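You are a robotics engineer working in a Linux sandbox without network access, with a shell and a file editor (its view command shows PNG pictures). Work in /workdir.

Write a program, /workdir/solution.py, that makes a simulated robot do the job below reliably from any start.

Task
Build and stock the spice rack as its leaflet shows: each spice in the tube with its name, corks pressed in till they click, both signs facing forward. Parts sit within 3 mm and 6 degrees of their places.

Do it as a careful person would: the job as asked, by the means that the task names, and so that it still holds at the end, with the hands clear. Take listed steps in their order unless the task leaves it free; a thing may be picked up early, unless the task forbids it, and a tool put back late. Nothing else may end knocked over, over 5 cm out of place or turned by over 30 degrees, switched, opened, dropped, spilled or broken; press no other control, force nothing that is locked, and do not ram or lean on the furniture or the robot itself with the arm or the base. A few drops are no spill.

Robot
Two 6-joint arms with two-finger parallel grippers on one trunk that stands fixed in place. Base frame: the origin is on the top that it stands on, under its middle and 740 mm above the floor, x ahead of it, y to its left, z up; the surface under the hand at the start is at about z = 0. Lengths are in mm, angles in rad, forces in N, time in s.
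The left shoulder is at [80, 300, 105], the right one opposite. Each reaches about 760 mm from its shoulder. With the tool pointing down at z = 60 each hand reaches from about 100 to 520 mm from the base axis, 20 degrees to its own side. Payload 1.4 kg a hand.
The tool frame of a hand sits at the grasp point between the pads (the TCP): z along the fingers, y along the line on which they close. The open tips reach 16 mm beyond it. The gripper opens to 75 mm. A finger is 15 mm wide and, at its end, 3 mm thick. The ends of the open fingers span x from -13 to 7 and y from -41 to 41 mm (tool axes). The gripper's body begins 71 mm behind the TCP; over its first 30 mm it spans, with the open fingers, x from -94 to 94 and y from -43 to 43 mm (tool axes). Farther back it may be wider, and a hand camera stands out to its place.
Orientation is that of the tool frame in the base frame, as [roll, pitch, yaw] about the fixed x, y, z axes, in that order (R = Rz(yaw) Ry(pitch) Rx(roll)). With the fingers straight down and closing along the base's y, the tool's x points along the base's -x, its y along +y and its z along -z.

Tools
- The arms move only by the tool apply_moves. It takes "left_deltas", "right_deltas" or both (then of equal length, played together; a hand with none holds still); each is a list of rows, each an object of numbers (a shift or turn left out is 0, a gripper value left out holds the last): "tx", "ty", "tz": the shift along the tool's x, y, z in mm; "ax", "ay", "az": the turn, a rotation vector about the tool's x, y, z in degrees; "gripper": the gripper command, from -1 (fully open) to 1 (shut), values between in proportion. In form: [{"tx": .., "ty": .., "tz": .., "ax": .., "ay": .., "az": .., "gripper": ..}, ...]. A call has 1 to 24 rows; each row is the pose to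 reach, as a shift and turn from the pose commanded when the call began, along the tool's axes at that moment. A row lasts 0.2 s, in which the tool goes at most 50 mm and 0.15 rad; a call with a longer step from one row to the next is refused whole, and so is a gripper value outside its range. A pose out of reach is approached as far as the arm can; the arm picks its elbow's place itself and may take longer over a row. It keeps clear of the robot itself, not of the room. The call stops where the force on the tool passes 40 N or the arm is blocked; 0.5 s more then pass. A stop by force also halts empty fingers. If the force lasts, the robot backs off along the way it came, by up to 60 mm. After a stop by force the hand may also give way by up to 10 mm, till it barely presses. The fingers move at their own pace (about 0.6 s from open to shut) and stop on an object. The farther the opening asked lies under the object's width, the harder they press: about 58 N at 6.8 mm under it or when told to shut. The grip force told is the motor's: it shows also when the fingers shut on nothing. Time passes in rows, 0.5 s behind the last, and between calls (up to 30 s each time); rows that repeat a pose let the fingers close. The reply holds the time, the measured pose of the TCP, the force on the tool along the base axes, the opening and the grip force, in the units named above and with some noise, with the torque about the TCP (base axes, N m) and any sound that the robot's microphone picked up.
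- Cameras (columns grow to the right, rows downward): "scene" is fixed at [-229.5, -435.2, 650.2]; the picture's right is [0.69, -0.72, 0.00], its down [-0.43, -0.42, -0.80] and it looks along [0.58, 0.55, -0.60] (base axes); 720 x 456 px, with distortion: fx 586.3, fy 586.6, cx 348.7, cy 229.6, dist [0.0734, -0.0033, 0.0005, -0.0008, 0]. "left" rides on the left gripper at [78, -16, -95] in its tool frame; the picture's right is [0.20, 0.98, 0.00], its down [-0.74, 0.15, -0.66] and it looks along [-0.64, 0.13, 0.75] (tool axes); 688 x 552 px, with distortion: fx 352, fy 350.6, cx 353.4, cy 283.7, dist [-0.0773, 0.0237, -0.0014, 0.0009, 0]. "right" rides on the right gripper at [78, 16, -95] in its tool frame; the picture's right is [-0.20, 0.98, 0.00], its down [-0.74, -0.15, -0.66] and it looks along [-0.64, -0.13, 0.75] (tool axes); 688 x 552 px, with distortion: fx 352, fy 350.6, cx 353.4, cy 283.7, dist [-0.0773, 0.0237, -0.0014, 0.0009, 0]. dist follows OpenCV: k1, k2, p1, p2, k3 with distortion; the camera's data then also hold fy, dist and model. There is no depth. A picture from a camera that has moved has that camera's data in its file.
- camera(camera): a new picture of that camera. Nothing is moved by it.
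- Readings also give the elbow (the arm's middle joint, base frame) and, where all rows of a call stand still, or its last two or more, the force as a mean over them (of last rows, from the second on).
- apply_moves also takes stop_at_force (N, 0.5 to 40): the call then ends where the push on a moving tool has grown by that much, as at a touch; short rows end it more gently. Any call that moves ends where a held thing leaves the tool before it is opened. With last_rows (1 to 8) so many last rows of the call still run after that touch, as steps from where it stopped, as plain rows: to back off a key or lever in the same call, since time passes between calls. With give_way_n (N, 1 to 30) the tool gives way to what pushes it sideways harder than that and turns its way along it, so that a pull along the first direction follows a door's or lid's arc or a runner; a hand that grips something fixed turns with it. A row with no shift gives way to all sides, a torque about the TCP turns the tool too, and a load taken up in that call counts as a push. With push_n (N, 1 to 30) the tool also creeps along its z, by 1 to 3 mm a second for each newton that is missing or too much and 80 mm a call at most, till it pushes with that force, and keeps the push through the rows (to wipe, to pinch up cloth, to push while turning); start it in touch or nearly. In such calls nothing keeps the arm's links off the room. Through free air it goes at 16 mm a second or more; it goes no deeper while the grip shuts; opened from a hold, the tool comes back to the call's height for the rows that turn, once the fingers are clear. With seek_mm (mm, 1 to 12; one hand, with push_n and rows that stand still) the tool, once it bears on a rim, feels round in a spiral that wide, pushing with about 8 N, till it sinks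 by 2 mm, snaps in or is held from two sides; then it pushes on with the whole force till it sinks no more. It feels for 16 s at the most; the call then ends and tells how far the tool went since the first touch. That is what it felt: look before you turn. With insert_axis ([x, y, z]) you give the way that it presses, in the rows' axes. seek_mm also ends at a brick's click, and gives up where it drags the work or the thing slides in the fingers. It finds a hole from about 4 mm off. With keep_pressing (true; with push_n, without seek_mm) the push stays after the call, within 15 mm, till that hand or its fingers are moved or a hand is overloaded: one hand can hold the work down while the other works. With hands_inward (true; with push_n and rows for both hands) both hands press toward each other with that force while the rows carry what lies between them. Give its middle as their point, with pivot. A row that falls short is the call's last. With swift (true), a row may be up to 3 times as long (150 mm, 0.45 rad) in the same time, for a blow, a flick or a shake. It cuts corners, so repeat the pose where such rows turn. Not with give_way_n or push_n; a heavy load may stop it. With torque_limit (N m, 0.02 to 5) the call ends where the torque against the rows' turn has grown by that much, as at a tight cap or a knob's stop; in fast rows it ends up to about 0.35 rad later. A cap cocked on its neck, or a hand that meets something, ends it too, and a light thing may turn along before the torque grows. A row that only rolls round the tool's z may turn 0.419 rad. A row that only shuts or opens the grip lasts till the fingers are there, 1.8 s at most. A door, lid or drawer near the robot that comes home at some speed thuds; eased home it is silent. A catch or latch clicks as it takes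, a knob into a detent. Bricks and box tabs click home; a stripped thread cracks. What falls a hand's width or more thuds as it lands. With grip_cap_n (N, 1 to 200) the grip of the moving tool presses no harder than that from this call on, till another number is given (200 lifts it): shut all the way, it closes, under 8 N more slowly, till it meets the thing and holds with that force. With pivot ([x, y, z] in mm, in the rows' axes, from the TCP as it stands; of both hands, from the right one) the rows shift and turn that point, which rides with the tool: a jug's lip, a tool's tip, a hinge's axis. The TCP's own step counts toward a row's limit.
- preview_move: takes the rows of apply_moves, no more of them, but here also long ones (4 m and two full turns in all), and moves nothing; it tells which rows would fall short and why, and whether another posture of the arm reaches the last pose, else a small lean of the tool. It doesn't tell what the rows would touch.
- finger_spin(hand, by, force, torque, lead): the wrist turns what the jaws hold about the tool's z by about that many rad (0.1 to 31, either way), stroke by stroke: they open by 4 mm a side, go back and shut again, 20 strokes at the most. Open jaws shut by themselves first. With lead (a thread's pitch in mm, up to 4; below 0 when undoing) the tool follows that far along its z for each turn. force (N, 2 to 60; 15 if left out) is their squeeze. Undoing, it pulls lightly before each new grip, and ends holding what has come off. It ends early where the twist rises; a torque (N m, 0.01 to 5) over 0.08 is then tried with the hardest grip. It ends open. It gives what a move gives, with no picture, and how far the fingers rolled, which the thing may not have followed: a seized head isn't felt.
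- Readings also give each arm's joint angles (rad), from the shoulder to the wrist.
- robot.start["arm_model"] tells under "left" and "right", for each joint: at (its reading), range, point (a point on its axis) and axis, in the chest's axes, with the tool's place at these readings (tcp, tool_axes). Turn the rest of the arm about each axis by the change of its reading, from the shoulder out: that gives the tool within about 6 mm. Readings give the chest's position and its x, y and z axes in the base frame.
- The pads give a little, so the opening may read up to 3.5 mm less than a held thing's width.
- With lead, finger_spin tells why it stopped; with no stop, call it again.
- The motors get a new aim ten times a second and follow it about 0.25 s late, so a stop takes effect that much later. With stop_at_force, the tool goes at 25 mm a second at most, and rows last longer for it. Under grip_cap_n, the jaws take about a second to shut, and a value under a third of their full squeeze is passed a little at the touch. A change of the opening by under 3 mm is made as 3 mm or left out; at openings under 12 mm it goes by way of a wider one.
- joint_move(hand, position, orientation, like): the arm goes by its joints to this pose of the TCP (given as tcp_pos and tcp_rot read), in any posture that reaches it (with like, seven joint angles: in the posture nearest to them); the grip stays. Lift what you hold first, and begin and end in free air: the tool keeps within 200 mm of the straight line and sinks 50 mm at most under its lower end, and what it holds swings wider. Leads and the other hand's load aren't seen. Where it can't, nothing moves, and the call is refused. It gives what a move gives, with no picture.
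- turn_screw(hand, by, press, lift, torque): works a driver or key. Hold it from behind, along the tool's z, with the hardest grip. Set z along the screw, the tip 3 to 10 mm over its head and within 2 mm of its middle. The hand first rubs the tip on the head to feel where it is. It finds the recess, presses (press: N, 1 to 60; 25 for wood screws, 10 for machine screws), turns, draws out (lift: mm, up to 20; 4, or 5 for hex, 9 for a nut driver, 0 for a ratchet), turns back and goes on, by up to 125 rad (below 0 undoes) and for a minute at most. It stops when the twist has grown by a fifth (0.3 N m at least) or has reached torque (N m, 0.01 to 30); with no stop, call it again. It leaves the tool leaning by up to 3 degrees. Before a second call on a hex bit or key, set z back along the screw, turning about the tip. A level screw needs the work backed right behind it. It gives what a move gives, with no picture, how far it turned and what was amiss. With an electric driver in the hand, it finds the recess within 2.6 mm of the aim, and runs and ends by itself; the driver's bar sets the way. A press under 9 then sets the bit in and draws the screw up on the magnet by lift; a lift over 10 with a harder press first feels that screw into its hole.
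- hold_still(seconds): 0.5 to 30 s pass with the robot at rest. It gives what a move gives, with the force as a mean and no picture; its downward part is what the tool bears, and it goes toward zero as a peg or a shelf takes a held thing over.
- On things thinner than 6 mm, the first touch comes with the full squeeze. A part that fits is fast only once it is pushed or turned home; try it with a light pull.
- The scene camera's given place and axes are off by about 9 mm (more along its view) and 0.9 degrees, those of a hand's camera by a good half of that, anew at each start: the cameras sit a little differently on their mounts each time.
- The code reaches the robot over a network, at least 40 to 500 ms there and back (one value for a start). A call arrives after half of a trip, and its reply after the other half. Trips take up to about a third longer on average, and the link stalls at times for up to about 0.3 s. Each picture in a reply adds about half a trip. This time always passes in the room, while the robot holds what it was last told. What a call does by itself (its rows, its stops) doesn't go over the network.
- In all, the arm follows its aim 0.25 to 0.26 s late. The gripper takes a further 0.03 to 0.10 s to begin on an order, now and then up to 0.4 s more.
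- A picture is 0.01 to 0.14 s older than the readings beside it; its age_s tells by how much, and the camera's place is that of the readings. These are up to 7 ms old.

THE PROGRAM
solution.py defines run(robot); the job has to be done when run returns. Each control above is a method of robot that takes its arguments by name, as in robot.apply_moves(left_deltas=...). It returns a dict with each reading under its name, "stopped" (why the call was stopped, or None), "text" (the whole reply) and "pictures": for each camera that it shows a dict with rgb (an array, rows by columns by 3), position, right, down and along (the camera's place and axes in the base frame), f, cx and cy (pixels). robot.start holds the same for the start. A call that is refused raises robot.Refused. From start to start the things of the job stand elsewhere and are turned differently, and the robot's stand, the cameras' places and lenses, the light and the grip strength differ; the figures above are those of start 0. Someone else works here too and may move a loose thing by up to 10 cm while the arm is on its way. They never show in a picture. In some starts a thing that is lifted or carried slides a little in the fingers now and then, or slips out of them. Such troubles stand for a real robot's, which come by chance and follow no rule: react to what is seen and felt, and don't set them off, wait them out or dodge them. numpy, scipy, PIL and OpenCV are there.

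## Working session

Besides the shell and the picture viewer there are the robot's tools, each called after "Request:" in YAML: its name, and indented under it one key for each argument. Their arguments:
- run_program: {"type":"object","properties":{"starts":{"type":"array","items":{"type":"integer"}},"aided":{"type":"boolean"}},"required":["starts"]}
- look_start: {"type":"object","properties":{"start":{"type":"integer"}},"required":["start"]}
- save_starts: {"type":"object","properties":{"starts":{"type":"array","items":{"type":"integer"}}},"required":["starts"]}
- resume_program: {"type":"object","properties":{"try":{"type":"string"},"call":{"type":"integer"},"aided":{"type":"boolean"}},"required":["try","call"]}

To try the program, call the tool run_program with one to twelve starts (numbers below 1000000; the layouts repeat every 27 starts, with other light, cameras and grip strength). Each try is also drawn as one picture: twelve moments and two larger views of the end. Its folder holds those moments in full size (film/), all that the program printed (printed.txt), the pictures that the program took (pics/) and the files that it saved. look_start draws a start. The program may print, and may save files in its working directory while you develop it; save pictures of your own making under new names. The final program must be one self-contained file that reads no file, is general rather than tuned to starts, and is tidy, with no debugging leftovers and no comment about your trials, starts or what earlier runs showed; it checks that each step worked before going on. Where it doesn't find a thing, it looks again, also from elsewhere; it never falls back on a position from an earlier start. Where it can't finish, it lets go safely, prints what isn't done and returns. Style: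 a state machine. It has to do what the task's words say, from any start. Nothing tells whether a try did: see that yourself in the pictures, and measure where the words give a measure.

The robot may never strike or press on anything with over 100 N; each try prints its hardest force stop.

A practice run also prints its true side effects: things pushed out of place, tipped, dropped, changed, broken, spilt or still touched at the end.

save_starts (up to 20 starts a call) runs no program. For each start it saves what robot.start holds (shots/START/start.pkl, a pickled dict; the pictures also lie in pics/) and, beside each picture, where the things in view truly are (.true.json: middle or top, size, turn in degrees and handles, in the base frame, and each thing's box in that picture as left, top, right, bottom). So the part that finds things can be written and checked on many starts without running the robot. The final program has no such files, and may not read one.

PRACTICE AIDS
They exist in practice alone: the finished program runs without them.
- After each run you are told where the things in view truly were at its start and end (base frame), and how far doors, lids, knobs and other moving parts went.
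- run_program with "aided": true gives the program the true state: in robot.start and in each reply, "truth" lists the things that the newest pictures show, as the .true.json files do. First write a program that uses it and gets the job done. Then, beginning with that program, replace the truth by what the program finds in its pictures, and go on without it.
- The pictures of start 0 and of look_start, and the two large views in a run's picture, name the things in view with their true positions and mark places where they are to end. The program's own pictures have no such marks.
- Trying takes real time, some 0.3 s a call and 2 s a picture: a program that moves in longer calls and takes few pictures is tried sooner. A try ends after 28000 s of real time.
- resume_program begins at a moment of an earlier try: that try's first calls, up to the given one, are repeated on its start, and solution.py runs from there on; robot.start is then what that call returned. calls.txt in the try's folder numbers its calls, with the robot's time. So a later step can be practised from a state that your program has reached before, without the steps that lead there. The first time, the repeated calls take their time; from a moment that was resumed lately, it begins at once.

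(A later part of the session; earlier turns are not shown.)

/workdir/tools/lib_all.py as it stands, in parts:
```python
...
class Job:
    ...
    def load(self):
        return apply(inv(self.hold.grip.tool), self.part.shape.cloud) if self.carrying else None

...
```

Request:
run_program:
  starts: [191,193,194,196,197,199,205,208,209,211,213,215]

```text
start 191: the program ran to its end; ended at 1904 s after 616 calls; force stops 0; side effects: none; picture: runs/033_start191/film.png
truly, at the start (base frame, mm): rack base middle [398.0, 189.0, 11.0], turned -75.0 degrees; top rail middle [238.0, 64.0, 6.0], turned -95.0 degrees; rack upright middle [374.0, 1.0, 42.0], turned -87.0 degrees; rack upright middle [377.0, -55.0, 42.0], turned -87.0 degrees; red-labelled tube middle [261.0, 277.0, 53.0], turned -27.0 degrees; long cinnamon bark middle [427.0, 349.0, 45.0], turned -90.0 degrees; blue-labelled tube middle [458.0, 455.0, 53.0], turned -74.0 degrees; vanilla pod bundle middle [337.0, 349.0, 47.0], turned -90.0 degrees; green-labelled tube middle [167.0, 316.0, 53.0], turned 1.0 degrees; lemongrass stalk middle [247.0, 349.0, 47.0], turned -90.0 degrees; header sign middle [450.0, -24.0, 90.0], turned -87.0 degrees; price sign middle [309.0, -30.0, 23.0], turned -87.0 degrees; cork stopper middle [139.0, -160.0, 13.0], turned 161.0 degrees; cork stopper middle [357.0, -184.0, 13.0], turned 97.0 degrees; burr spindle middle [465.0, -250.0, 64.0], turned -90.0 degrees; iron bridge middle [410.0, -215.0, 27.0], turned -90.0 degrees
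truly, at the end (base frame, mm): rack base middle [398.0, 189.0, 11.0], turned -75.0 degrees; top rail middle [397.0, 189.0, 76.0], turned -75.0 degrees; rack upright middle [374.0, 276.0, 46.0], turned -75.0 degrees; rack upright middle [421.0, 102.0, 46.0], turned -75.0 degrees; red-labelled tube middle [384.0, 239.0, 63.0], turned -59.0 degrees; long cinnamon bark middle [385.0, 239.0, 54.0], turned -107.0 degrees; blue-labelled tube middle [397.0, 189.0, 63.0], turned -104.0 degrees; vanilla pod bundle middle [398.0, 190.0, 56.0], turned -120.0 degrees; green-labelled tube middle [411.0, 139.0, 63.0], turned -104.0 degrees; lemongrass stalk middle [411.0, 138.0, 56.0], turned -165.0 degrees; header sign middle [434.0, 198.0, 95.0], turned -75.0 degrees; price sign middle [364.0, 179.0, 28.0], turned -75.0 degrees; cork stopper middle [397.0, 189.0, 117.0], turned 176.0 degrees; cork stopper middle [384.0, 239.0, 117.0], turned 81.0 degrees; cork stopper middle [411.0, 139.0, 117.0], turned -96.0 degrees; filling stand middle [337.0, 380.0, 9.0], turned -90.0 degrees
cork of the green tube: found
left upright: in place
right upright: in place
top rail: in place
red tube: in place
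blue tube: in place
green tube: in place
cinnamon: in place
vanilla: in place
lemongrass: in place
REACH: the cork of the red tube isn't where it was
cork of the red tube: found
cork of the blue tube: in place
cork of the green tube: in place
cork of the red tube: in place
price sign: in place
header sign: in place
The spice rack is built and stocked.

start 193: the program ran to its end; ended at 2300 s after 730 calls; force stops 0; side effects: none; picture: runs/033_start193/film.png
truly, at the start (base frame, mm): rack base middle [417.0, 84.0, 11.0], turned -84.0 degrees; top rail middle [190.0, 159.0, 6.0], turned 0.0 degrees; rack upright middle [377.0, -107.0, 42.0], turned -90.0 degrees; rack upright middle [377.0, -163.0, 42.0], turned -90.0 degrees; red-labelled tube middle [164.0, 298.0, 53.0], turned 64.0 degrees; long cinnamon bark middle [428.0, 266.0, 45.0], turned -95.0 degrees; blue-labelled tube middle [433.0, 325.0, 58.0], turned -95.0 degrees; vanilla pod bundle middle [338.0, 273.0, 47.0], turned -95.0 degrees; green-labelled tube middle [239.0, 15.0, 53.0], turned 129.0 degrees; lemongrass stalk middle [248.0, 281.0, 47.0], turned -95.0 degrees; header sign middle [451.0, -135.0, 90.0], turned -90.0 degrees; price sign middle [310.0, -135.0, 23.0], turned -90.0 degrees; cork stopper middle [121.0, -72.0, 13.0], turned 176.0 degrees; cork stopper middle [139.0, 0.0, 13.0], turned 156.0 degrees; cork stopper middle [313.0, 28.0, 13.0], turned -71.0 degrees; iron bridge middle [410.0, -315.0, 27.0], turned -90.0 degrees
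truly, at the end (base frame, mm): rack base middle [417.0, 83.0, 11.0], turned -84.0 degrees; top rail middle [416.0, 83.0, 76.0], turned -84.0 degrees; rack upright middle [408.0, 173.0, 46.0], turned -84.0 degrees; rack upright middle [426.0, -7.0, 46.0], turned -84.0 degrees; red-labelled tube middle [411.0, 135.0, 63.0], turned -7.0 degrees; long cinnamon bark middle [409.0, 135.0, 54.0], turned -113.0 degrees; blue-labelled tube middle [416.0, 83.0, 63.0], turned -130.0 degrees; vanilla pod bundle middle [417.0, 83.0, 56.0], turned -114.0 degrees; green-labelled tube middle [422.0, 32.0, 63.0], turned 153.0 degrees; lemongrass stalk middle [422.0, 32.0, 56.0], turned -172.0 degrees; header sign middle [454.0, 86.0, 95.0], turned -84.0 degrees; price sign middle [383.0, 79.0, 28.0], turned -84.0 degrees; cork stopper middle [422.0, 32.0, 117.0], turned -117.0 degrees; cork stopper middle [416.0, 83.0, 117.0], turned -169.0 degrees; cork stopper middle [411.0, 135.0, 117.0], turned -49.0 degrees; napkin middle [128.0, 517.0, 17.0], its own corners [[145.0, 559.0, 1.0], [205.0, 531.0, 13.0], [173.0, 482.0, 10.0], [17.0, 543.0, 1.0]], 30% lying open
cork of the blue tube: found
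left upright: in place
right upright: in place
top rail: in place
red tube: in place
blue tube: in place
green tube: in place
cinnamon: in place
vanilla: in place
lemongrass: in place
cork of the red tube: in place
cork of the blue tube: in place
cork of the green tube: in place
price sign: in place
header sign: in place
The spice rack is built and stocked.

start 194: the program ran to its end; ended at 1754 s after 555 calls; force stops 0; side effects: none; picture: runs/033_start194/film.png
truly, at the start (base frame, mm): rack base middle [338.0, 380.0, 11.0], turned -91.0 degrees; top rail middle [232.0, 340.0, 6.0], turned 80.0 degrees; rack upright middle [377.0, 193.0, 42.0], turned -90.0 degrees; rack upright middle [377.0, 137.0, 42.0], turned -90.0 degrees; red-labelled tube middle [95.0, 509.0, 53.0], turned -3.0 degrees; long cinnamon bark middle [427.0, 549.0, 45.0], turned -90.0 degrees; blue-labelled tube middle [397.0, 661.0, 53.0], turned 9.0 degrees; vanilla pod bundle middle [337.0, 549.0, 47.0], turned -90.0 degrees; green-labelled tube middle [312.0, 660.0, 53.0], turned 62.0 degrees; lemongrass stalk middle [247.0, 549.0, 47.0], turned -90.0 degrees; header sign middle [451.0, 165.0, 90.0], turned -90.0 degrees; price sign middle [310.0, 165.0, 23.0], turned -90.0 degrees; cork stopper middle [186.0, 127.0, 13.0], turned -146.0 degrees; cork stopper middle [147.0, 444.0, 13.0], turned -149.0 degrees; cork stopper middle [208.0, 16.0, 13.0], turned -16.0 degrees; steel crank middle [367.0, -381.0, 9.0], turned -90.0 degrees
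truly, at the end (base frame, mm): rack base middle [339.0, 380.0, 11.0], turned -91.0 degrees; top rail middle [338.0, 380.0, 76.0], turned 89.0 degrees; rack upright middle [336.0, 290.0, 46.0], turned -91.0 degrees; rack upright middle [340.0, 470.0, 46.0], turned -91.0 degrees; red-labelled tube middle [340.0, 432.0, 63.0], turned -78.0 degrees; long cinnamon bark middle [341.0, 432.0, 54.0], turned -75.0 degrees; blue-labelled tube middle [339.0, 379.0, 63.0], turned -24.0 degrees; vanilla pod bundle middle [338.0, 379.0, 56.0], turned -122.0 degrees; green-labelled tube middle [338.0, 327.0, 63.0], turned 2.0 degrees; lemongrass stalk middle [337.0, 330.0, 56.0], turned -135.0 degrees; header sign middle [375.0, 379.0, 95.0], turned -91.0 degrees; price sign middle [303.0, 380.0, 28.0], turned -91.0 degrees; cork stopper middle [338.0, 327.0, 117.0], turned -58.0 degrees; cork stopper middle [340.0, 432.0, 117.0], turned -105.0 degrees; cork stopper middle [339.0, 379.0, 117.0], turned 103.0 degrees; filling stand middle [337.0, 580.0, 9.0], turned -90.0 degrees
left upright: in place
right upright: in place
top rail: in place
red tube: in place
blue tube: in place
green tube: in place
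cinnamon: in place
vanilla: in place
lemongrass: in place
cork of the red tube: in place
cork of the blue tube: in place
cork of the green tube: in place
price sign: in place
header sign: in place
The spice rack is built and stocked.

start 196: the program ran to its end; ended at 1792 s after 573 calls; force stops 0; side effects: none; picture: runs/033_start196/film.png
truly, at the start (base frame, mm): rack base middle [371.0, 58.0, 11.0], turned -87.0 degrees; top rail middle [245.0, 56.0, 6.0], turned -92.0 degrees; rack upright middle [349.0, -125.0, 42.0], turned -84.0 degrees; rack upright middle [355.0, -181.0, 42.0], turned -84.0 degrees; red-labelled tube middle [180.0, 321.0, 53.0], turned -113.0 degrees; long cinnamon bark middle [438.0, 244.0, 45.0], turned -89.0 degrees; blue-labelled tube middle [436.0, 304.0, 58.0], turned -89.0 degrees; vanilla pod bundle middle [348.0, 241.0, 47.0], turned -89.0 degrees; green-labelled tube middle [353.0, 363.0, 53.0], turned -53.0 degrees; lemongrass stalk middle [258.0, 239.0, 47.0], turned -89.0 degrees; header sign middle [425.0, -145.0, 90.0], turned -84.0 degrees; price sign middle [286.0, -160.0, 23.0], turned -84.0 degrees; cork stopper middle [492.0, -188.0, 13.0], turned 93.0 degrees; cork stopper middle [148.0, 139.0, 13.0], turned 58.0 degrees; cork stopper middle [152.0, -31.0, 13.0], turned 57.0 degrees; iron bridge middle [410.0, -315.0, 27.0], turned -90.0 degrees
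truly, at the end (base frame, mm): rack base middle [371.0, 58.0, 11.0], turned -87.0 degrees; top rail middle [370.0, 58.0, 76.0], turned -87.0 degrees; rack upright middle [366.0, 148.0, 46.0], turned -87.0 degrees; rack upright middle [376.0, -32.0, 46.0], turned -87.0 degrees; red-labelled tube middle [368.0, 110.0, 63.0], turned 174.0 degrees; long cinnamon bark middle [368.0, 110.0, 54.0], turned -103.0 degrees; blue-labelled tube middle [371.0, 58.0, 63.0], turned -128.0 degrees; vanilla pod bundle middle [371.0, 58.0, 56.0], turned -114.0 degrees; green-labelled tube middle [373.0, 5.0, 63.0], turned -109.0 degrees; lemongrass stalk middle [375.0, 5.0, 56.0], turned -132.0 degrees; header sign middle [406.0, 60.0, 95.0], turned -87.0 degrees; price sign middle [335.0, 55.0, 28.0], turned -87.0 degrees; cork stopper middle [373.0, 5.0, 117.0], turned 80.0 degrees; cork stopper middle [371.0, 58.0, 117.0], turned 122.0 degrees; cork stopper middle [368.0, 110.0, 117.0], turned 75.0 degrees; napkin middle [128.0, 517.0, 17.0], its own corners [[145.0, 559.0, 1.0], [205.0, 531.0, 13.0], [173.0, 482.0, 10.0], [17.0, 543.0, 1.0]], 30% lying open
cork of the green tube: found
left upright: in place
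right upright: in place
top rail: in place
red tube: in place
blue tube: in place
green tube: in place
cinnamon: in place
vanilla: in place
lemongrass: in place
cork of the red tube: in place
cork of the blue tube: in place
cork of the green tube: in place
price sign: in place
header sign: in place
The spice rack is built and stocked.

start 197: the program ran to its end; ended at 1881 s after 565 calls; force stops 0; side effects: none; picture: runs/033_start197/film.png
truly, at the start (base frame, mm): rack base middle [407.0, 84.0, 11.0], turned -100.0 degrees; top rail middle [191.0, 137.0, 6.0], turned -11.0 degrees; rack upright middle [277.0, -109.0, 42.0], turned -88.0 degrees; rack upright middle [279.0, -165.0, 42.0], turned -88.0 degrees; red-labelled tube middle [337.0, 309.0, 58.0], turned -90.0 degrees; long cinnamon bark middle [427.0, 249.0, 45.0], turned -90.0 degrees; blue-labelled tube middle [269.0, 363.0, 53.0], turned 112.0 degrees; vanilla pod bundle middle [337.0, 249.0, 47.0], turned -90.0 degrees; green-labelled tube middle [386.0, 361.0, 53.0], turned 57.0 degrees; lemongrass stalk middle [247.0, 249.0, 47.0], turned -90.0 degrees; header sign middle [352.0, -135.0, 90.0], turned -88.0 degrees; price sign middle [211.0, -139.0, 23.0], turned -88.0 degrees; cork stopper middle [212.0, -15.0, 13.0], turned 6.0 degrees; cork stopper middle [128.0, 7.0, 13.0], turned -119.0 degrees; cork stopper middle [296.0, -15.0, 13.0], turned -58.0 degrees; iron bridge middle [410.0, -315.0, 27.0], turned -90.0 degrees
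truly, at the end (base frame, mm): rack base middle [407.0, 84.0, 11.0], turned -101.0 degrees; top rail middle [407.0, 84.0, 76.0], turned -101.0 degrees; rack upright middle [423.0, 172.0, 46.0], turned -101.0 degrees; rack upright middle [391.0, -5.0, 46.0], turned -100.0 degrees; red-labelled tube middle [416.0, 135.0, 63.0], turned -115.0 degrees; long cinnamon bark middle [415.0, 135.0, 54.0], turned -115.0 degrees; blue-labelled tube middle [406.0, 84.0, 63.0], turned 58.0 degrees; vanilla pod bundle middle [405.0, 85.0, 56.0], turned -99.0 degrees; green-labelled tube middle [397.0, 33.0, 63.0], turned 2.0 degrees; lemongrass stalk middle [398.0, 34.0, 56.0], turned -146.0 degrees; header sign middle [442.0, 76.0, 95.0], turned -101.0 degrees; price sign middle [372.0, 90.0, 28.0], turned -101.0 degrees; cork stopper middle [406.0, 84.0, 117.0], turned -85.0 degrees; cork stopper middle [416.0, 135.0, 117.0], turned -85.0 degrees; cork stopper middle [397.0, 33.0, 117.0], turned -38.0 degrees; napkin middle [128.0, 517.0, 17.0], its own corners [[145.0, 559.0, 1.0], [205.0, 531.0, 13.0], [173.0, 482.0, 10.0], [17.0, 543.0, 1.0]], 30% lying open
left upright: in place
right upright: in place
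top rail: in place
red tube: in place
blue tube: in place
green tube: in place
cinnamon: in place
vanilla: in place
lemongrass: in place
cork of the red tube: in place
GRASP: the cork of the blue tube isn't where it was
cork of the blue tube: found
cork of the green tube: in place
cork of the blue tube: in place
price sign: in place
header sign: in place
The spice rack is built and stocked.

start 199: the program ran to its end; ended at 1866 s after 590 calls; force stops 0; side effects: none; picture: runs/033_start199/film.png
truly, at the start (base frame, mm): rack base middle [398.0, 195.0, 11.0], turned -97.0 degrees; top rail middle [188.0, 112.0, 6.0], turned -7.0 degrees; rack upright middle [316.0, 14.0, 42.0], turned -87.0 degrees; rack upright middle [319.0, -42.0, 42.0], turned -87.0 degrees; red-labelled tube middle [172.0, 372.0, 53.0], turned -43.0 degrees; long cinnamon bark middle [427.0, 349.0, 45.0], turned -90.0 degrees; blue-labelled tube middle [132.0, 442.0, 53.0], turned 105.0 degrees; vanilla pod bundle middle [337.0, 349.0, 47.0], turned -90.0 degrees; green-labelled tube middle [162.0, 297.0, 53.0], turned -148.0 degrees; lemongrass stalk middle [247.0, 349.0, 47.0], turned -90.0 degrees; header sign middle [392.0, -10.0, 90.0], turned -87.0 degrees; price sign middle [251.0, -18.0, 23.0], turned -87.0 degrees; cork stopper middle [466.0, -19.0, 13.0], turned 123.0 degrees; cork stopper middle [273.0, 270.0, 13.0], turned 114.0 degrees; burr spindle middle [465.0, -250.0, 64.0], turned -90.0 degrees; iron bridge middle [410.0, -215.0, 27.0], turned -90.0 degrees
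truly, at the end (base frame, mm): rack base middle [398.0, 195.0, 11.0], turned -97.0 degrees; top rail middle [398.0, 195.0, 76.0], turned -97.0 degrees; rack upright middle [387.0, 105.0, 46.0], turned -97.0 degrees; rack upright middle [409.0, 284.0, 46.0], turned -97.0 degrees; red-labelled tube middle [404.0, 246.0, 63.0], turned -125.0 degrees; long cinnamon bark middle [405.0, 246.0, 54.0], turned -113.0 degrees; blue-labelled tube middle [397.0, 195.0, 63.0], turned -22.0 degrees; vanilla pod bundle middle [397.0, 195.0, 56.0], turned -128.0 degrees; green-labelled tube middle [392.0, 143.0, 63.0], turned 118.0 degrees; lemongrass stalk middle [393.0, 144.0, 56.0], turned -155.0 degrees; header sign middle [435.0, 189.0, 95.0], turned -97.0 degrees; price sign middle [363.0, 199.0, 28.0], turned -97.0 degrees; cork stopper middle [392.0, 143.0, 117.0], turned 147.0 degrees; cork stopper middle [397.0, 195.0, 117.0], turned 33.0 degrees; cork stopper middle [404.0, 246.0, 117.0], turned 2.0 degrees; napkin middle [128.0, 617.0, 17.0], its own corners [[145.0, 659.0, 1.0], [205.0, 631.0, 13.0], [173.0, 582.0, 10.0], [17.0, 643.0, 1.0]], 30% lying open
cork of the green tube: found
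left upright: in place
right upright: in place
top rail: in place
red tube: in place
blue tube: in place
green tube: in place
cinnamon: in place
vanilla: in place
lemongrass: in place
cork of the red tube: in place
cork of the blue tube: in place
cork of the green tube: in place
price sign: in place
header sign: in place
The spice rack is built and stocked.

start 205: the simulator could not run this start; take another

start 208: the program ran to its end; ended at 2137 s after 651 calls; force stops 0; side effects: none; picture: runs/033_start208/film.png
truly, at the start (base frame, mm): rack base middle [387.0, 83.0, 11.0], turned 82.0 degrees; top rail middle [256.0, 76.0, 6.0], turned -87.0 degrees; rack upright middle [326.0, -95.0, 42.0], turned -96.0 degrees; rack upright middle [320.0, -151.0, 42.0], turned -96.0 degrees; red-labelled tube middle [351.0, 353.0, 53.0], turned -7.0 degrees; long cinnamon bark middle [427.0, 249.0, 45.0], turned -90.0 degrees; blue-labelled tube middle [118.0, 130.0, 53.0], turned 66.0 degrees; vanilla pod bundle middle [337.0, 249.0, 47.0], turned -90.0 degrees; green-labelled tube middle [179.0, 68.0, 53.0], turned 142.0 degrees; lemongrass stalk middle [247.0, 249.0, 47.0], turned -90.0 degrees; header sign middle [396.0, -131.0, 90.0], turned -96.0 degrees; price sign middle [256.0, -116.0, 23.0], turned -96.0 degrees; cork stopper middle [119.0, 56.0, 13.0], turned -20.0 degrees; cork stopper middle [152.0, -69.0, 13.0], turned -133.0 degrees; cork stopper middle [20.0, -95.0, 13.0], turned -89.0 degrees; iron bridge middle [410.0, -315.0, 27.0], turned -90.0 degrees
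truly, at the end (base frame, mm): rack base middle [341.0, 100.0, 11.0], turned -87.0 degrees; top rail middle [341.0, 100.0, 76.0], turned -87.0 degrees; rack upright middle [337.0, 190.0, 46.0], turned -88.0 degrees; rack upright middle [345.0, 10.0, 46.0], turned -87.0 degrees; red-labelled tube middle [338.0, 152.0, 63.0], turned -51.0 degrees; long cinnamon bark middle [339.0, 153.0, 54.0], turned -102.0 degrees; blue-labelled tube middle [341.0, 100.0, 63.0], turned 69.0 degrees; vanilla pod bundle middle [342.0, 100.0, 56.0], turned -130.0 degrees; green-labelled tube middle [343.0, 48.0, 63.0], turned 159.0 degrees; lemongrass stalk middle [344.0, 53.0, 56.0], turned -138.0 degrees; header sign middle [378.0, 101.0, 95.0], turned -87.0 degrees; price sign middle [307.0, 99.0, 28.0], turned -87.0 degrees; cork stopper middle [338.0, 152.0, 117.0], turned -2.0 degrees; cork stopper middle [341.0, 100.0, 117.0], turned -99.0 degrees; cork stopper middle [343.0, 48.0, 117.0], turned -177.0 degrees; napkin middle [128.0, 517.0, 17.0], its own corners [[145.0, 559.0, 1.0], [205.0, 531.0, 13.0], [173.0, 482.0, 10.0], [17.0, 543.0, 1.0]], 30% lying open
cork of the green tube: found
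left upright: in place
right upright: in place
top rail: in place
red tube: in place
blue tube: in place
green tube: in place
cinnamon: in place
vanilla: in place
lemongrass: in place
cork of the red tube: in place
cork of the blue tube: in place
cork of the green tube: in place
price sign: in place
header sign: in place
The spice rack is built and stocked.

start 209: the program ran to its end; ended at 1720 s after 566 calls; force stops 0; side effects: none; picture: runs/033_start209/film.png
truly, at the start (base frame, mm): rack base middle [377.0, 279.0, 11.0], turned -86.0 degrees; top rail middle [250.0, 290.0, 6.0], turned -96.0 degrees; rack upright middle [365.0, 106.0, 42.0], turned -97.0 degrees; rack upright middle [358.0, 51.0, 42.0], turned -97.0 degrees; red-labelled tube middle [365.0, 560.0, 53.0], turned 8.0 degrees; long cinnamon bark middle [427.0, 449.0, 45.0], turned -90.0 degrees; blue-labelled tube middle [139.0, 495.0, 53.0], turned -12.0 degrees; vanilla pod bundle middle [337.0, 449.0, 47.0], turned -90.0 degrees; green-labelled tube middle [175.0, 435.0, 53.0], turned 106.0 degrees; lemongrass stalk middle [247.0, 449.0, 47.0], turned -90.0 degrees; header sign middle [435.0, 69.0, 90.0], turned -97.0 degrees; price sign middle [295.0, 87.0, 23.0], turned -97.0 degrees; cork stopper middle [353.0, -46.0, 13.0], turned -149.0 degrees; cork stopper middle [544.0, 1.0, 13.0], turned -1.0 degrees; cork stopper middle [130.0, 190.0, 13.0], turned -52.0 degrees; walnut mill box middle [402.0, -310.0, 67.0], turned -90.0 degrees
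truly, at the end (base frame, mm): rack base middle [377.0, 279.0, 11.0], turned -86.0 degrees; top rail middle [377.0, 279.0, 76.0], turned 94.0 degrees; rack upright middle [383.0, 189.0, 46.0], turned -86.0 degrees; rack upright middle [371.0, 369.0, 46.0], turned -86.0 degrees; red-labelled tube middle [374.0, 330.0, 63.0], turned -33.0 degrees; long cinnamon bark middle [374.0, 330.0, 54.0], turned -116.0 degrees; blue-labelled tube middle [377.0, 278.0, 63.0], turned -98.0 degrees; vanilla pod bundle middle [378.0, 278.0, 56.0], turned -116.0 degrees; green-labelled tube middle [380.0, 227.0, 63.0], turned 5.0 degrees; lemongrass stalk middle [380.0, 227.0, 56.0], turned -146.0 degrees; header sign middle [413.0, 281.0, 95.0], turned -86.0 degrees; price sign middle [342.0, 276.0, 28.0], turned -86.0 degrees; cork stopper middle [374.0, 330.0, 117.0], turned -99.0 degrees; cork stopper middle [380.0, 227.0, 117.0], turned -71.0 degrees; cork stopper middle [377.0, 278.0, 117.0], turned -78.0 degrees; filling stand middle [337.0, 480.0, 9.0], turned -90.0 degrees
cork of the green tube: found
left upright: in place
right upright: in place
top rail: in place
red tube: in place
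blue tube: in place
green tube: in place
cinnamon: in place
vanilla: in place
lemongrass: in place
cork of the red tube: in place
cork of the blue tube: in place
cork of the green tube: in place
price sign: in place
header sign: in place
The spice rack is built and stocked.

start 211: the program ran to its end; ended at 2124 s after 601 calls; force stops 0; side effects: none; picture: runs/033_start211/film.png
truly, at the start (base frame, mm): rack base middle [400.0, 137.0, 11.0], turned -86.0 degrees; top rail middle [289.0, 112.0, 6.0], turned -91.0 degrees; rack upright middle [357.0, -76.0, 42.0], turned -92.0 degrees; rack upright middle [355.0, -132.0, 42.0], turned -92.0 degrees; red-labelled tube middle [204.0, 414.0, 53.0], turned 149.0 degrees; long cinnamon bark middle [435.0, 290.0, 45.0], turned -89.0 degrees; blue-labelled tube middle [363.0, 410.0, 53.0], turned -93.0 degrees; vanilla pod bundle middle [345.0, 289.0, 47.0], turned -89.0 degrees; green-labelled tube middle [150.0, 213.0, 53.0], turned -156.0 degrees; lemongrass stalk middle [255.0, 288.0, 47.0], turned -89.0 degrees; header sign middle [430.0, -107.0, 90.0], turned -92.0 degrees; price sign middle [289.0, -102.0, 23.0], turned -92.0 degrees; cork stopper middle [218.0, 148.0, 13.0], turned 60.0 degrees; cork stopper middle [137.0, -198.0, 13.0], turned -159.0 degrees; cork stopper middle [203.0, -146.0, 13.0], turned -134.0 degrees; iron bridge middle [410.0, -265.0, 27.0], turned -90.0 degrees
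truly, at the end (base frame, mm): rack base middle [400.0, 137.0, 11.0], turned -86.0 degrees; top rail middle [399.0, 138.0, 76.0], turned -86.0 degrees; rack upright middle [394.0, 227.0, 46.0], turned -86.0 degrees; rack upright middle [405.0, 48.0, 46.0], turned -86.0 degrees; red-labelled tube middle [396.0, 189.0, 63.0], turned 62.0 degrees; long cinnamon bark middle [395.0, 189.0, 54.0], turned -101.0 degrees; blue-labelled tube middle [399.0, 137.0, 63.0], turned -135.0 degrees; vanilla pod bundle middle [398.0, 137.0, 56.0], turned -117.0 degrees; green-labelled tube middle [403.0, 86.0, 63.0], turned 161.0 degrees; lemongrass stalk middle [404.0, 86.0, 56.0], turned -146.0 degrees; header sign middle [436.0, 140.0, 95.0], turned -86.0 degrees; price sign middle [365.0, 136.0, 28.0], turned -86.0 degrees; cork stopper middle [403.0, 86.0, 117.0], turned 34.0 degrees; cork stopper middle [399.0, 137.0, 117.0], turned -96.0 degrees; cork stopper middle [396.0, 189.0, 117.0], turned -71.0 degrees; napkin middle [128.0, 567.0, 17.0], its own corners [[145.0, 609.0, 1.0], [205.0, 581.0, 13.0], [173.0, 532.0, 10.0], [17.0, 593.0, 1.0]], 30% lying open
left upright: in place
right upright: in place
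top rail: in place
red tube: in place
blue tube: in place
green tube: in place
cinnamon: in place
vanilla: in place
lemongrass: in place
cork of the red tube: in place
cork of the blue tube: in place
cork of the green tube: in place
price sign: in place
header sign: in place
The spice rack is built and stocked.

start 213: the program ran to its end; ended at 1745 s after 566 calls; force stops 0; side effects: none; picture: runs/033_start213/film.png
truly, at the start (base frame, mm): rack base middle [383.0, 80.0, 11.0], turned -77.0 degrees; top rail middle [245.0, 67.0, 6.0], turned -85.0 degrees; rack upright middle [377.0, -107.0, 42.0], turned -90.0 degrees; rack upright middle [377.0, -163.0, 42.0], turned -90.0 degrees; red-labelled tube middle [112.0, 176.0, 53.0], turned -81.0 degrees; long cinnamon bark middle [434.0, 238.0, 45.0], turned -90.0 degrees; blue-labelled tube middle [254.0, 356.0, 53.0], turned 113.0 degrees; vanilla pod bundle middle [344.0, 238.0, 47.0], turned -90.0 degrees; green-labelled tube middle [240.0, -80.0, 53.0], turned -156.0 degrees; lemongrass stalk middle [254.0, 237.0, 47.0], turned -90.0 degrees; header sign middle [451.0, -135.0, 90.0], turned -90.0 degrees; price sign middle [310.0, -135.0, 23.0], turned -90.0 degrees; cork stopper middle [158.0, 61.0, 13.0], turned 128.0 degrees; cork stopper middle [171.0, -135.0, 13.0], turned 18.0 degrees; cork stopper middle [239.0, -142.0, 13.0], turned -157.0 degrees; iron bridge middle [410.0, -315.0, 27.0], turned -90.0 degrees
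truly, at the end (base frame, mm): rack base middle [383.0, 80.0, 11.0], turned -77.0 degrees; top rail middle [382.0, 81.0, 76.0], turned -77.0 degrees; rack upright middle [362.0, 168.0, 46.0], turned -77.0 degrees; rack upright middle [404.0, -7.0, 46.0], turned -77.0 degrees; red-labelled tube middle [370.0, 131.0, 63.0], turned -82.0 degrees; long cinnamon bark middle [370.0, 130.0, 54.0], turned -107.0 degrees; blue-labelled tube middle [382.0, 80.0, 63.0], turned 39.0 degrees; vanilla pod bundle middle [383.0, 80.0, 56.0], turned -105.0 degrees; green-labelled tube middle [394.0, 30.0, 63.0], turned -128.0 degrees; lemongrass stalk middle [395.0, 31.0, 56.0], turned -138.0 degrees; header sign middle [418.0, 89.0, 95.0], turned -77.0 degrees; price sign middle [349.0, 72.0, 28.0], turned -76.0 degrees; cork stopper middle [394.0, 30.0, 117.0], turned 157.0 degrees; cork stopper middle [370.0, 131.0, 117.0], turned 117.0 degrees; cork stopper middle [382.0, 80.0, 117.0], turned -128.0 degrees; napkin middle [128.0, 517.0, 17.0], its own corners [[145.0, 559.0, 1.0], [205.0, 531.0, 13.0], [173.0, 482.0, 10.0], [17.0, 543.0, 1.0]], 30% lying open
left upright: in place
right upright: in place
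top rail: in place
red tube: in place
blue tube: in place
green tube: in place
cinnamon: in place
vanilla: in place
lemongrass: in place
REACH: the cork of the red tube isn't where it was
cork of the red tube: found
cork of the blue tube: in place
cork of the green tube: in place
cork of the red tube: in place
price sign: in place
header sign: in place
The spice rack is built and stocked.

start 215: the program ran to its end; ended at 1709 s after 550 calls; force stops 0; side effects: none; picture: runs/033_start215/film.png
truly, at the start (base frame, mm): rack base middle [393.0, 93.0, 11.0], turned -104.0 degrees; top rail middle [173.0, 97.0, 6.0], turned -92.0 degrees; rack upright middle [311.0, -100.0, 42.0], turned -75.0 degrees; rack upright middle [325.0, -154.0, 42.0], turned -75.0 degrees; red-labelled tube middle [397.0, 362.0, 53.0], turned 30.0 degrees; long cinnamon bark middle [427.0, 249.0, 45.0], turned -90.0 degrees; blue-labelled tube middle [260.0, 98.0, 53.0], turned 95.0 degrees; vanilla pod bundle middle [337.0, 249.0, 47.0], turned -90.0 degrees; green-labelled tube middle [302.0, 363.0, 53.0], turned -6.0 degrees; lemongrass stalk middle [247.0, 249.0, 47.0], turned -90.0 degrees; header sign middle [389.0, -108.0, 90.0], turned -75.0 degrees; price sign middle [253.0, -145.0, 23.0], turned -75.0 degrees; cork stopper middle [84.0, 50.0, 13.0], turned 156.0 degrees; cork stopper middle [508.0, -192.0, 13.0], turned -106.0 degrees; cork stopper middle [236.0, 40.0, 13.0], turned 30.0 degrees; iron bridge middle [410.0, -315.0, 27.0], turned -90.0 degrees
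truly, at the end (base frame, mm): rack base middle [394.0, 92.0, 11.0], turned -104.0 degrees; top rail middle [393.0, 92.0, 76.0], turned -104.0 degrees; rack upright middle [415.0, 180.0, 46.0], turned -104.0 degrees; rack upright middle [372.0, 5.0, 46.0], turned -104.0 degrees; red-labelled tube middle [407.0, 143.0, 63.0], turned -13.0 degrees; long cinnamon bark middle [407.0, 144.0, 54.0], turned -103.0 degrees; blue-labelled tube middle [394.0, 93.0, 63.0], turned 110.0 degrees; vanilla pod bundle middle [395.0, 92.0, 56.0], turned -103.0 degrees; green-labelled tube middle [381.0, 42.0, 63.0], turned -64.0 degrees; lemongrass stalk middle [381.0, 41.0, 56.0], turned -147.0 degrees; header sign middle [429.0, 84.0, 95.0], turned -104.0 degrees; price sign middle [360.0, 100.0, 28.0], turned -104.0 degrees; cork stopper middle [394.0, 93.0, 117.0], turned -158.0 degrees; cork stopper middle [407.0, 143.0, 117.0], turned -149.0 degrees; cork stopper middle [381.0, 42.0, 117.0], turned 15.0 degrees; napkin middle [128.0, 517.0, 17.0], its own corners [[145.0, 559.0, 1.0], [205.0, 531.0, 13.0], [173.0, 482.0, 10.0], [17.0, 543.0, 1.0]], 30% lying open
left upright: in place
right upright: in place
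top rail: in place
red tube: in place
blue tube: in place
green tube: in place
cinnamon: in place
vanilla: in place
lemongrass: in place
cork of the red tube: in place
cork of the blue tube: in place
cork of the green tube: in place
price sign: in place
header sign: in place
The spice rack is built and stocked.
```

```bash
cd /workdir; cp -r lib lib_033; ls runs/033_start208; for r in 033_start208 032_start183 032_start185 033_start209; do echo == $r; awk '/^[A-Z]/{p=($0~/lemongrass/)} p' runs/$r/trace.txt | grep -v -E "   pic" ; done
```

```text
calls.txt
film
film.png
mk
pd
pics
printed.txt
solution.py
trace.txt
== 033_start208
REACH #406 t1251 r891 lemongrass [246.7 254.6   4.7]
    spot         sup 0.71 n  67 [ 1.5 -4.1  0.2  0.2  0.   0. ] w2.5
GRASP #409 t1257 r893 lemongrass
    spot         sup 0.74 n  67 [ 0.2 -0.2  0.7  0.1  0.   0. ] w1.5
   gap 10.5
    look_at_grip sup 0.79 n  54 [ 0.   0.1 -0.2 -0.1  0.1  0. ] w2.5
CARRY #419 t1283 r902 lemongrass
AIM #420 t1287 r904 lemongrass 0
    look_at_grip sup 0.72 n  54 [ 0.1  0.  -0.2  0.  -0.1 -0. ] w2.5
    locate_holder sup 0.74 n 185 [ 0.5  0.   0.3  0.  -0.   0. ] w2.5
    tube_sway    sup 0.56 n  67 [ 0.   0.   0.  -0.2  0.   0. ] w0.5
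   sway [ 0.4 -0.1  0. ]
    look_at_grip sup 0.72 n  54 [ 0.   0.  -0.1 -0.1 -0.   0. ] w2.5
    locate_holder sup 0.73 n 177 [ 0.3 -0.1  0.4  0.  -0.1 -0. ] w2.5
    tube_sway    sup 0.55 n  67 [ 0.   0.   0.  -0.3  0.   0. ] w0.5
   sway [ 0.5 -0.   0. ]
   sink 54.0 True [ 1.4 -0.9 53.4  0.1 -0.1  0. ] [2.1 0.3]
   sink 0 True [ 1.6 -1.9  0.9 -0.1 -0.1  0. ] [2.1 0.3]
    look_at_grip sup 0.84 n  24 [-1.2  0.2 -0.5 -0.   0.1  0. ] w2.5
    locate_holder sup 0.71 n 237 [ 0.1 -0.3  0.6 -0.   0.2 -0. ] w2.5
    tube_sway    sup 0.56 n  73 [ 0.1 -0.3 -0.  -0.2 -0.1  0. ] w0.5
   sway [ 0.1  0.  -0. ]
   pressed [ 2.1 -1.   0.3  0.2 -0.2  0.1]
RELEASE #439 t1378 r944 lemongrass
CHECK #441 t1382 r945 lemongrass
    locate_holder sup 0.72 n 249 [-0.  -0.4  0.5 -0.   0.1 -0.1] w2.5
    judge:lemongrass sup 0.40 n  29 [-1.4 -0.  -0.2 -0.  -2.3  0. ] w3
   plan cork of the red tube l13(0.6,0.3) cpu111
== 032_start183
REACH #358 t1075 r864 lemongrass [255.1 238.9   3.5]
    spot         sup 0.79 n  67 [1.4 0.1 0.8 0.1 0.1 0. ] w2.5
GRASP #361 t1080 r867 lemongrass
    spot         sup 0.74 n  67 [ 0.6 -0.4  0.4  0.   0.   0. ] w1.5
   gap 10.4
    look_at_grip sup 0.85 n  54 [ 0.1  0.2  0.1  0.1 -0.  -0. ] w2.5
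CARRY #370 t1099 r874 lemongrass
AIM #371 t1104 r876 lemongrass 0
    look_at_grip sup 0.85 n  54 [ 0.   0.   0.  -0.  -0.1  0. ] w2.5
    locate_holder sup 0.68 n 234 [-0.7 -0.2  0.1 -0.1  0.  -0. ] w2.5
    tube_sway    sup 0.64 n  67 [ 0.1  0.   0.  -0.1  0.   0. ] w0.5
   sway [ 0.1 -0.1  0. ]
    look_at_grip sup 0.84 n  54 [ 0.   0.   0.  -0.1 -0.1  0. ] w2.5
    locate_holder sup 0.67 n 228 [ 0.2  0.4 -0.1 -0.1  0.   0. ] w2.5
    tube_sway    sup 0.62 n  68 [ 0.1  0.   0.  -0.1  0.1  0. ] w0.5
   sway [ 0.1 -0.2  0. ]
   sink 54.0 True [ 1.5 -1.  54.3  0.   0.1 -0. ] [2.1 0.3]
   sink 0 True [ 1.  -0.2 -0.8  0.1  0.2 -0. ] [2.1 0.3]
    look_at_grip sup 0.73 n  25 [-1.7  0.2 -0.6 -0.1  0.1  0. ] w2.5
    locate_holder sup 0.62 n 293 [-0.1 -0.1  0.  -0.1  0.3  0. ] w2.5
    tube_sway    sup 0.60 n  79 [ 0.1 -0.2  0.  -0.1 -0.1  0. ] w0.5
   sway [-0.1  0.1  0. ]
   pressed [ 4.2 -0.6  1.1  0.3 -0.6  0.1]
RELEASE #388 t1181 r913 lemongrass
CHECK #390 t1185 r915 lemongrass
    locate_holder sup 0.67 n 319 [-0.1 -0.   0.3 -0.1  0.2  0. ] w2.5
    judge:lemongrass sup 0.48 n  29 [-0.4 -0.1 -0.2  0.2 -1.1  0. ] w3
   plan cork of the red tube l41(1.2,0.4) cpu115
== 032_start185
REACH #348 t1052 r852 lemongrass [246.7 551.4   5.4]
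    spot         sup 0.62 n  67 [-0.9  1.5  0.2  0.2  0.3  0. ] w2.5
GRASP #351 t1056 r854 lemongrass
    spot         sup 0.67 n  67 [0.2 0.7 0.4 0.  0.1 0. ] w1.5
   gap 10.6
    look_at_grip sup 0.64 n  56 [-1.5  0.7 -0.2 -0.2 -0.1  0.1] w2.5
CARRY #360 t1075 r861 lemongrass
AIM #361 t1080 r863 lemongrass 0
    look_at_grip sup 0.81 n  56 [ 1.8  0.1  0.3  0.  -0.1 -0. ] w2.5
    locate_holder sup 0.80 n 354 [ 0.6 -0.3  0.5 -0.   0.4 -0. ] w2.5
    tube_sway    sup 0.67 n  74 [ 0.1 -0.1  0.  -0.2  0.2  0. ] w0.5
   sway [ 0.2 -0.5 -0. ]
    look_at_grip sup 0.77 n  56 [ 0.1 -0.  -0.1  0.  -0.1 -0. ] w2.5
    locate_holder sup 0.80 n 347 [ 0.4  0.9  0.9 -0.1  0.4  0.1] w2.5
    tube_sway    sup 0.63 n  70 [ 0.  -0.1 -0.  -0.1  0.2  0. ] w0.5
   sway [ 0.1 -0.5 -0. ]
   sink 54.0 True [ 2.9 -0.3 55.5 -0.2 -0.1  0.1] [2.1 0.3]
   sink 0 True [ 1.8  0.5  1.6  0.1 -0.1 -0. ] [2.1 0.3]
    look_at_grip sup 0.53 n  25 [-1.6  0.2 -0.6 -0.   0.1  0. ] w2.5
    locate_holder sup 0.72 n 455 [ 0.5  0.2  0.8 -0.1  0.4  0.1] w2.5
    tube_sway    sup 0.73 n  85 [ 0.3 -0.2  0.  -0.1  0.1  0. ] w0.5
   sway [ 0.  -0.4  0. ]
   pressed [ 2.3  1.1  0.5 -0.1  0.   0.2]
RELEASE #379 t1163 r901 lemongrass
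CHECK #381 t1166 r902 lemongrass
    locate_holder sup 0.74 n 456 [ 0.5  0.9  1.  -0.1  0.3  0.1] w2.5
    judge:lemongrass sup 0.41 n  31 [ 0.1 -0.8 -0.2  1.2 -0.9  0. ] w3
   plan cork of the red tube l13(1.6,0.3) cpu102
== 033_start209
REACH #347 t1017 r766 lemongrass [243.9 450.8   4.1]
    spot         sup 0.70 n  67 [1.6 1.7 1.4 0.3 0.5 0. ] w2.5
GRASP #350 t1022 r769 lemongrass
    spot         sup 0.76 n  67 [-0.1  0.8  0.1  0.2  0.3  0. ] w1.5
   gap 10.6
    look_at_grip sup 0.84 n  55 [ 0.4  0.4 -0.1  0.1  0.1 -0. ] w2.5
CARRY #359 t1040 r776 lemongrass
AIM #360 t1045 r779 lemongrass 0
    look_at_grip sup 0.81 n  54 [-0.2  0.  -0.3 -0.1 -0.   0. ] w2.5
    locate_holder sup 0.83 n 225 [ 0.7 -0.5 -0.8  0.   0.3 -0.1] w2.5
    tube_sway    sup 0.71 n  66 [ 0.1  0.1  0.  -0.3  0.2  0. ] w0.5
   sway [ 0.7 -0.4  0. ]
    look_at_grip sup 0.84 n  54 [ 0.2  0.  -0.2 -0.  -0.  -0. ] w2.5
    locate_holder sup 0.83 n 228 [ 1.1 -0.5 -0.1  0.   0.3 -0.1] w2.5
    tube_sway    sup 0.72 n  66 [ 0.   0.1  0.  -0.3  0.2  0. ] w0.5
   sway [ 0.6 -0.4  0. ]
   sink 54.0 True [ 2.9 -0.3 54.9 -0.1 -0.  -0.1] [2.1 0.3]
   sink 0 True [ 2.2 -0.3  0.7 -0.1 -0.  -0.2] [2.1 0.3]
    look_at_grip sup 0.72 n  26 [-1.2  0.2 -0.6 -0.1  0.1  0. ] w2.5
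    locate_holder sup 0.74 n 307 [ 1.1 -0.7 -0.2 -0.   0.5 -0.1] w2.5
    tube_sway    sup 0.71 n  78 [ 0.2 -0.1  0.  -0.2  0.1  0. ] w0.5
   sway [ 0.2 -0.3  0. ]
   pressed [ 3.6 -0.3  0.9  0.1 -0.2 -0.1]
RELEASE #374 t1105 r806 lemongrass
CHECK #376 t1108 r807 lemongrass
    locate_holder sup 0.79 n 369 [ 0.  -0.1  0.   0.   0.7  0. ] w2.5
    judge:lemongrass sup 0.51 n  29 [ 0.4 -0.1  0.   0.5 -0.2  0. ] w3
   plan cork of the red tube l13(1.4,0.5) cpu85
```

```bash
cd /workdir; cat tools/zoom.py tools/mk.py; awk '/^[A-Z]/{s=$1" "$5" "$6" "$7" "$8" "$9} /   pic/{if($2>435) printf "%s[%s] ", $2, s}' runs/033_start208/trace.txt | sed 's/cork of the//g; s/  */ /g'
```

```text
import sys,os,glob
from PIL import Image
def raw(run,n):
    D=f'/workdir/runs/{run}'
    ns=sorted(int(f.split('/')[-1][:-4]) for f in glob.glob(D+'/pd/*.pkl'))
    fs=sorted((f for f in glob.glob(D+'/pics/*.png') if '/000_' not in f),key=lambda f:int(f.split('/')[-1].split('_')[0]))
    return Image.open(fs[ns.index(n)]).convert('RGB').rotate(180)
run,ns=sys.argv[1].split(':');box=tuple(map(int,sys.argv[2].split(',')));k=float(sys.argv[3])
ims=[raw(run,int(n)).crop(box) for n in ns.split(',')];ims=[i.resize((int(i.width*k),int(i.height*k)),Image.LANCZOS).point(lambda v:255*(v/255)**.7) for i in ims]
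W=Image.new('RGB',(sum(i.width for i in ims),ims[0].height))
for j,i in enumerate(ims): W.paste(i,(j*i.width,0))
W.save('/workdir/view/a.png')
import sys,os,glob
from PIL import Image
def get(run,n):
    D=f'/workdir/runs/{run}';f=f'{D}/mk/{n:03d}.jpg'
    if os.path.exists(f): return Image.open(f)
    ns=sorted(int(f.split('/')[-1][:-4]) for f in glob.glob(D+'/pd/*.pkl'))
    fs=sorted((f for f in glob.glob(D+'/pics/*.png') if '/000_' not in f),key=lambda f:int(f.split('/')[-1].split('_')[0]))
    return Image.open(fs[ns.index(n)]).convert('RGB').rotate(180)
fs=[get(a.split(":")[0],int(n)) for a in sys.argv[1:] for n in a.split(':')[1].split(',')]
c=min(len(fs),3) if len(fs)!=4 else 2;r=-(-len(fs)//c);W=Image.new('RGB',(688*c,552*r))
for k,f in enumerate(fs): W.paste(f,(688*(k%c),552*(k//c)))
s=min(1,1380/W.width,(830 if r<3 else 1100)/W.height);W.resize((int(W.width*s),int(W.height*s)),Image.LANCZOS).save('/workdir/view/a.png')
439[AIM lemongrass 0 ] 442[CHECK lemongrass ] 448[REACH red tube] 452[GRASP red tube] 457[GRASP red tube] 459[AIM red tube] 462[AIM red tube] 473[CHECK red tube] 476[REACH blue tube] 480[GRASP blue tube] 484[GRASP blue tube] 486[AIM blue tube] 490[AIM blue tube] 502[CHECK blue tube] 510[REACH green tube] 515[GRASP green tube] 522[GRASP green tube] 524[AIM green tube] 528[AIM green tube] 540[CHECK green tube] 546[REACH price sign [ 255.5 -117.1] 550[GRASP price sign ] 557[GRASP price sign ] 559[AIM price sign 0 ] 562[AIM price sign 0 ] 569[AIM price sign 1 ] 573[AIM price sign 1 ] 581[AIM price sign 2 ] 584[AIM price sign 2 ] 590[AIM price sign 3 ] 594[AIM price sign 3 ] 603[AIM price sign 3 ] 606[CHECK price sign ] 609[REACH header sign [ 398.9 -129.8] 613[GRASP header sign ] 619[GRASP header sign ] 621[AIM header sign 0 ] 625[AIM header sign 0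 ] 635[AIM header sign 0 ] 641[BALANCE header sign ] 644[CHECK header sign ] 646[INSPECT header sign ] 648[INSPECT header sign ] 650[INSPECT header sign ] 
```

```bash
cd /workdir; python tools/zoom.py 033_start208:439,442,524,540 230,130,470,450 1.6
```

```text
(no output)
```

View /workdir/view/a.png

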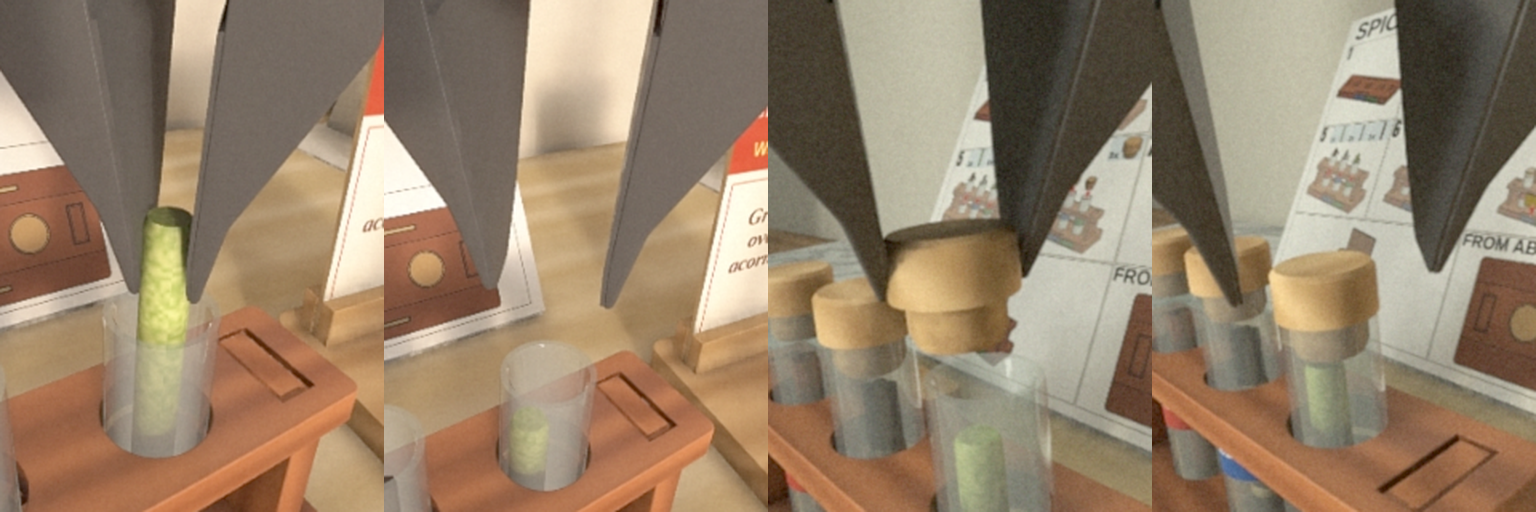

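```bash
cd /workdir; cat tools/sp2.py; python - <<'E'
import json
for t in json.load(open('/workdir/shots/0/pics/000_scene.true.json')) if __import__('os').path.exists('/workdir/shots/0/pics/000_scene.true.json') else []:
    if isinstance(t,dict) and any(k in t['name'] for k in('cinn','vanilla','lemon','red-')): print(t)
E
for n in cinnamon vanilla lemongrass; do echo $n $(cat runs/03[23]_*/trace.txt | awk -v n=$n '/^[A-Z]/{p=($0~n)} p&&/ gap /{printf "%s ",$2}'); done
```

```text
import pickle,glob,sys,re,os
import numpy as np
N={'cinnamon':('long cinnamon bark',-52),'vanilla':('vanilla pod bundle',0),'lemongrass':('lemongrass stalk',52)}
ALL={k:[] for k in N}
for run in sorted(sum((glob.glob(f'runs/{a}_start*') for a in sys.argv[1:]),[])):
    st=None;P={k:[] for k in N};pressed={}
    for l in open(run+'/trace.txt'):
        w=l.split()
        if l[0].isupper() and len(w)>4 and w[1][0]=='#': st=(w[0],w[4])
        if w[:1]==['pic'] and st and st[1] in N and st[0] in('AIM','CHECK'): P[st[1]].append((st[0],int(w[1])))
    o=run[5:]
    for k,v in P.items():
        rows=[]
        aims=[p for s,p in v if s=='AIM'];ch=[p for s,p in v if s=='CHECK']
        if len(aims)<3 or not ch: continue
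        for pic in (aims[-2],aims[-1],ch[0]):
            d=pickle.load(open(f'{run}/pd/{pic:03d}.pkl','rb'));tr=d['truth'] or []
            b=[t for t in tr if t['name']=='rack base'];s=[t for t in tr if t['name']==N[k][0]]
            if not b or not s: rows.append([np.nan]*4);continue
            y=np.radians(b[0]['yaw']);seat=np.array(b[0]['centre'][:2])+N[k][1]*np.array([np.cos(y),np.sin(y)])
            a=seat-[60,300];a/=np.hypot(*a);e=np.array(s[0]['centre'][:2])-seat
            rows.append([e@a,e@[-a[1],a[0]],s[0]['centre'][2],s[0]['tilt']])
        ALL[k].append(rows)
        o+=' | %s '%k[0]+' '.join('%.0f,%.0f/%.0f'%(r[0],r[1],r[3]) for r in rows)
    if os.environ.get('V'): print(o)
np.set_printoptions(precision=1,suppress=True)
for k,v in ALL.items():
    v=np.array(v);print(k,len(v),'mean',np.nanmean(v,0).tolist() and np.nanmean(v,0).ravel(),'\n   sd',np.nanstd(v,0).ravel(),'drop',np.nanmean(v[:,2]-v[:,1],0)[:2],np.nanstd(v[:,2]-v[:,1],0)[:2],'>3:',np.mean(np.hypot(v[:,2,0],v[:,2,1])>3).round(2))
cinnamon 10.8 10.9 10.8 11.1 10.8 11.0 10.9 10.9 10.9 11.0 11.0 11.0 10.9 10.9 10.9 10.8 10.9 10.9 10.8 11.0
vanilla 10.5 10.5 10.5 10.7 10.6 10.6 10.4 10.4 10.5 10.4 10.6 10.4 10.4 10.4 10.5 10.5 10.6 10.6 10.4 10.6
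lemongrass 10.5 10.5 10.5 10.7 10.6 10.6 10.4 10.6 10.5 10.4 10.6 10.4 10.4 10.4 10.5 10.5 10.6 10.6 10.4 10.6
```

```bash
cd /workdir; tools/par tools/sp2.py $(ls runs | grep -E "^03[01]_") 2>&1 | head -80
```

```text
/workdir/tools/sp2.py:28: RuntimeWarning: Mean of empty slice
  v=np.array(v);print(k,len(v),'mean',np.nanmean(v,0).tolist() and np.nanmean(v,0).ravel(),'\n   sd',np.nanstd(v,0).ravel(),'drop',np.nanmean(v[:,2]-v[:,1],0)[:2],np.nanstd(v[:,2]-v[:,1],0)[:2],'>3:',np.mean(np.hypot(v[:,2,0],v[:,2,1])>3).round(2))
numpy/lib/_nanfunctions_impl.py:2015: RuntimeWarning: Degrees of freedom <= 0 for slice.
  var = nanvar(a, axis=axis, dtype=dtype, out=out, ddof=ddof,
Traceback (most recent call last):
  File "/workdir/tools/sp2.py", line 28, in <module>
    v=np.array(v);print(k,len(v),'mean',np.nanmean(v,0).tolist() and np.nanmean(v,0).ravel(),'\n   sd',np.nanstd(v,0).ravel(),'drop',np.nanmean(v[:,2]-v[:,1],0)[:2],np.nanstd(v[:,2]-v[:,1],0)[:2],'>3:',np.mean(np.hypot(v[:,2,0],v[:,2,1])>3).round(2))
                                                                                                                                                ~^^^^^
IndexError: too many indices for array: array is 1-dimensional, but 2 were indexed
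/workdir/tools/sp2.py:28: RuntimeWarning: Mean of empty slice
  v=np.array(v);print(k,len(v),'mean',np.nanmean(v,0).tolist() and np.nanmean(v,0).ravel(),'\n   sd',np.nanstd(v,0).ravel(),'drop',np.nanmean(v[:,2]-v[:,1],0)[:2],np.nanstd(v[:,2]-v[:,1],0)[:2],'>3:',np.mean(np.hypot(v[:,2,0],v[:,2,1])>3).round(2))
numpy/lib/_nanfunctions_impl.py:2015: RuntimeWarning: Degrees of freedom <= 0 for slice.
  var = nanvar(a, axis=axis, dtype=dtype, out=out, ddof=ddof,
Traceback (most recent call last):
  File "/workdir/tools/sp2.py", line 28, in <module>
    v=np.array(v);print(k,len(v),'mean',np.nanmean(v,0).tolist() and np.nanmean(v,0).ravel(),'\n   sd',np.nanstd(v,0).ravel(),'drop',np.nanmean(v[:,2]-v[:,1],0)[:2],np.nanstd(v[:,2]-v[:,1],0)[:2],'>3:',np.mean(np.hypot(v[:,2,0],v[:,2,1])>3).round(2))
                                                                                                                                                ~^^^^^
IndexError: too many indices for array: array is 1-dimensional, but 2 were indexed
```

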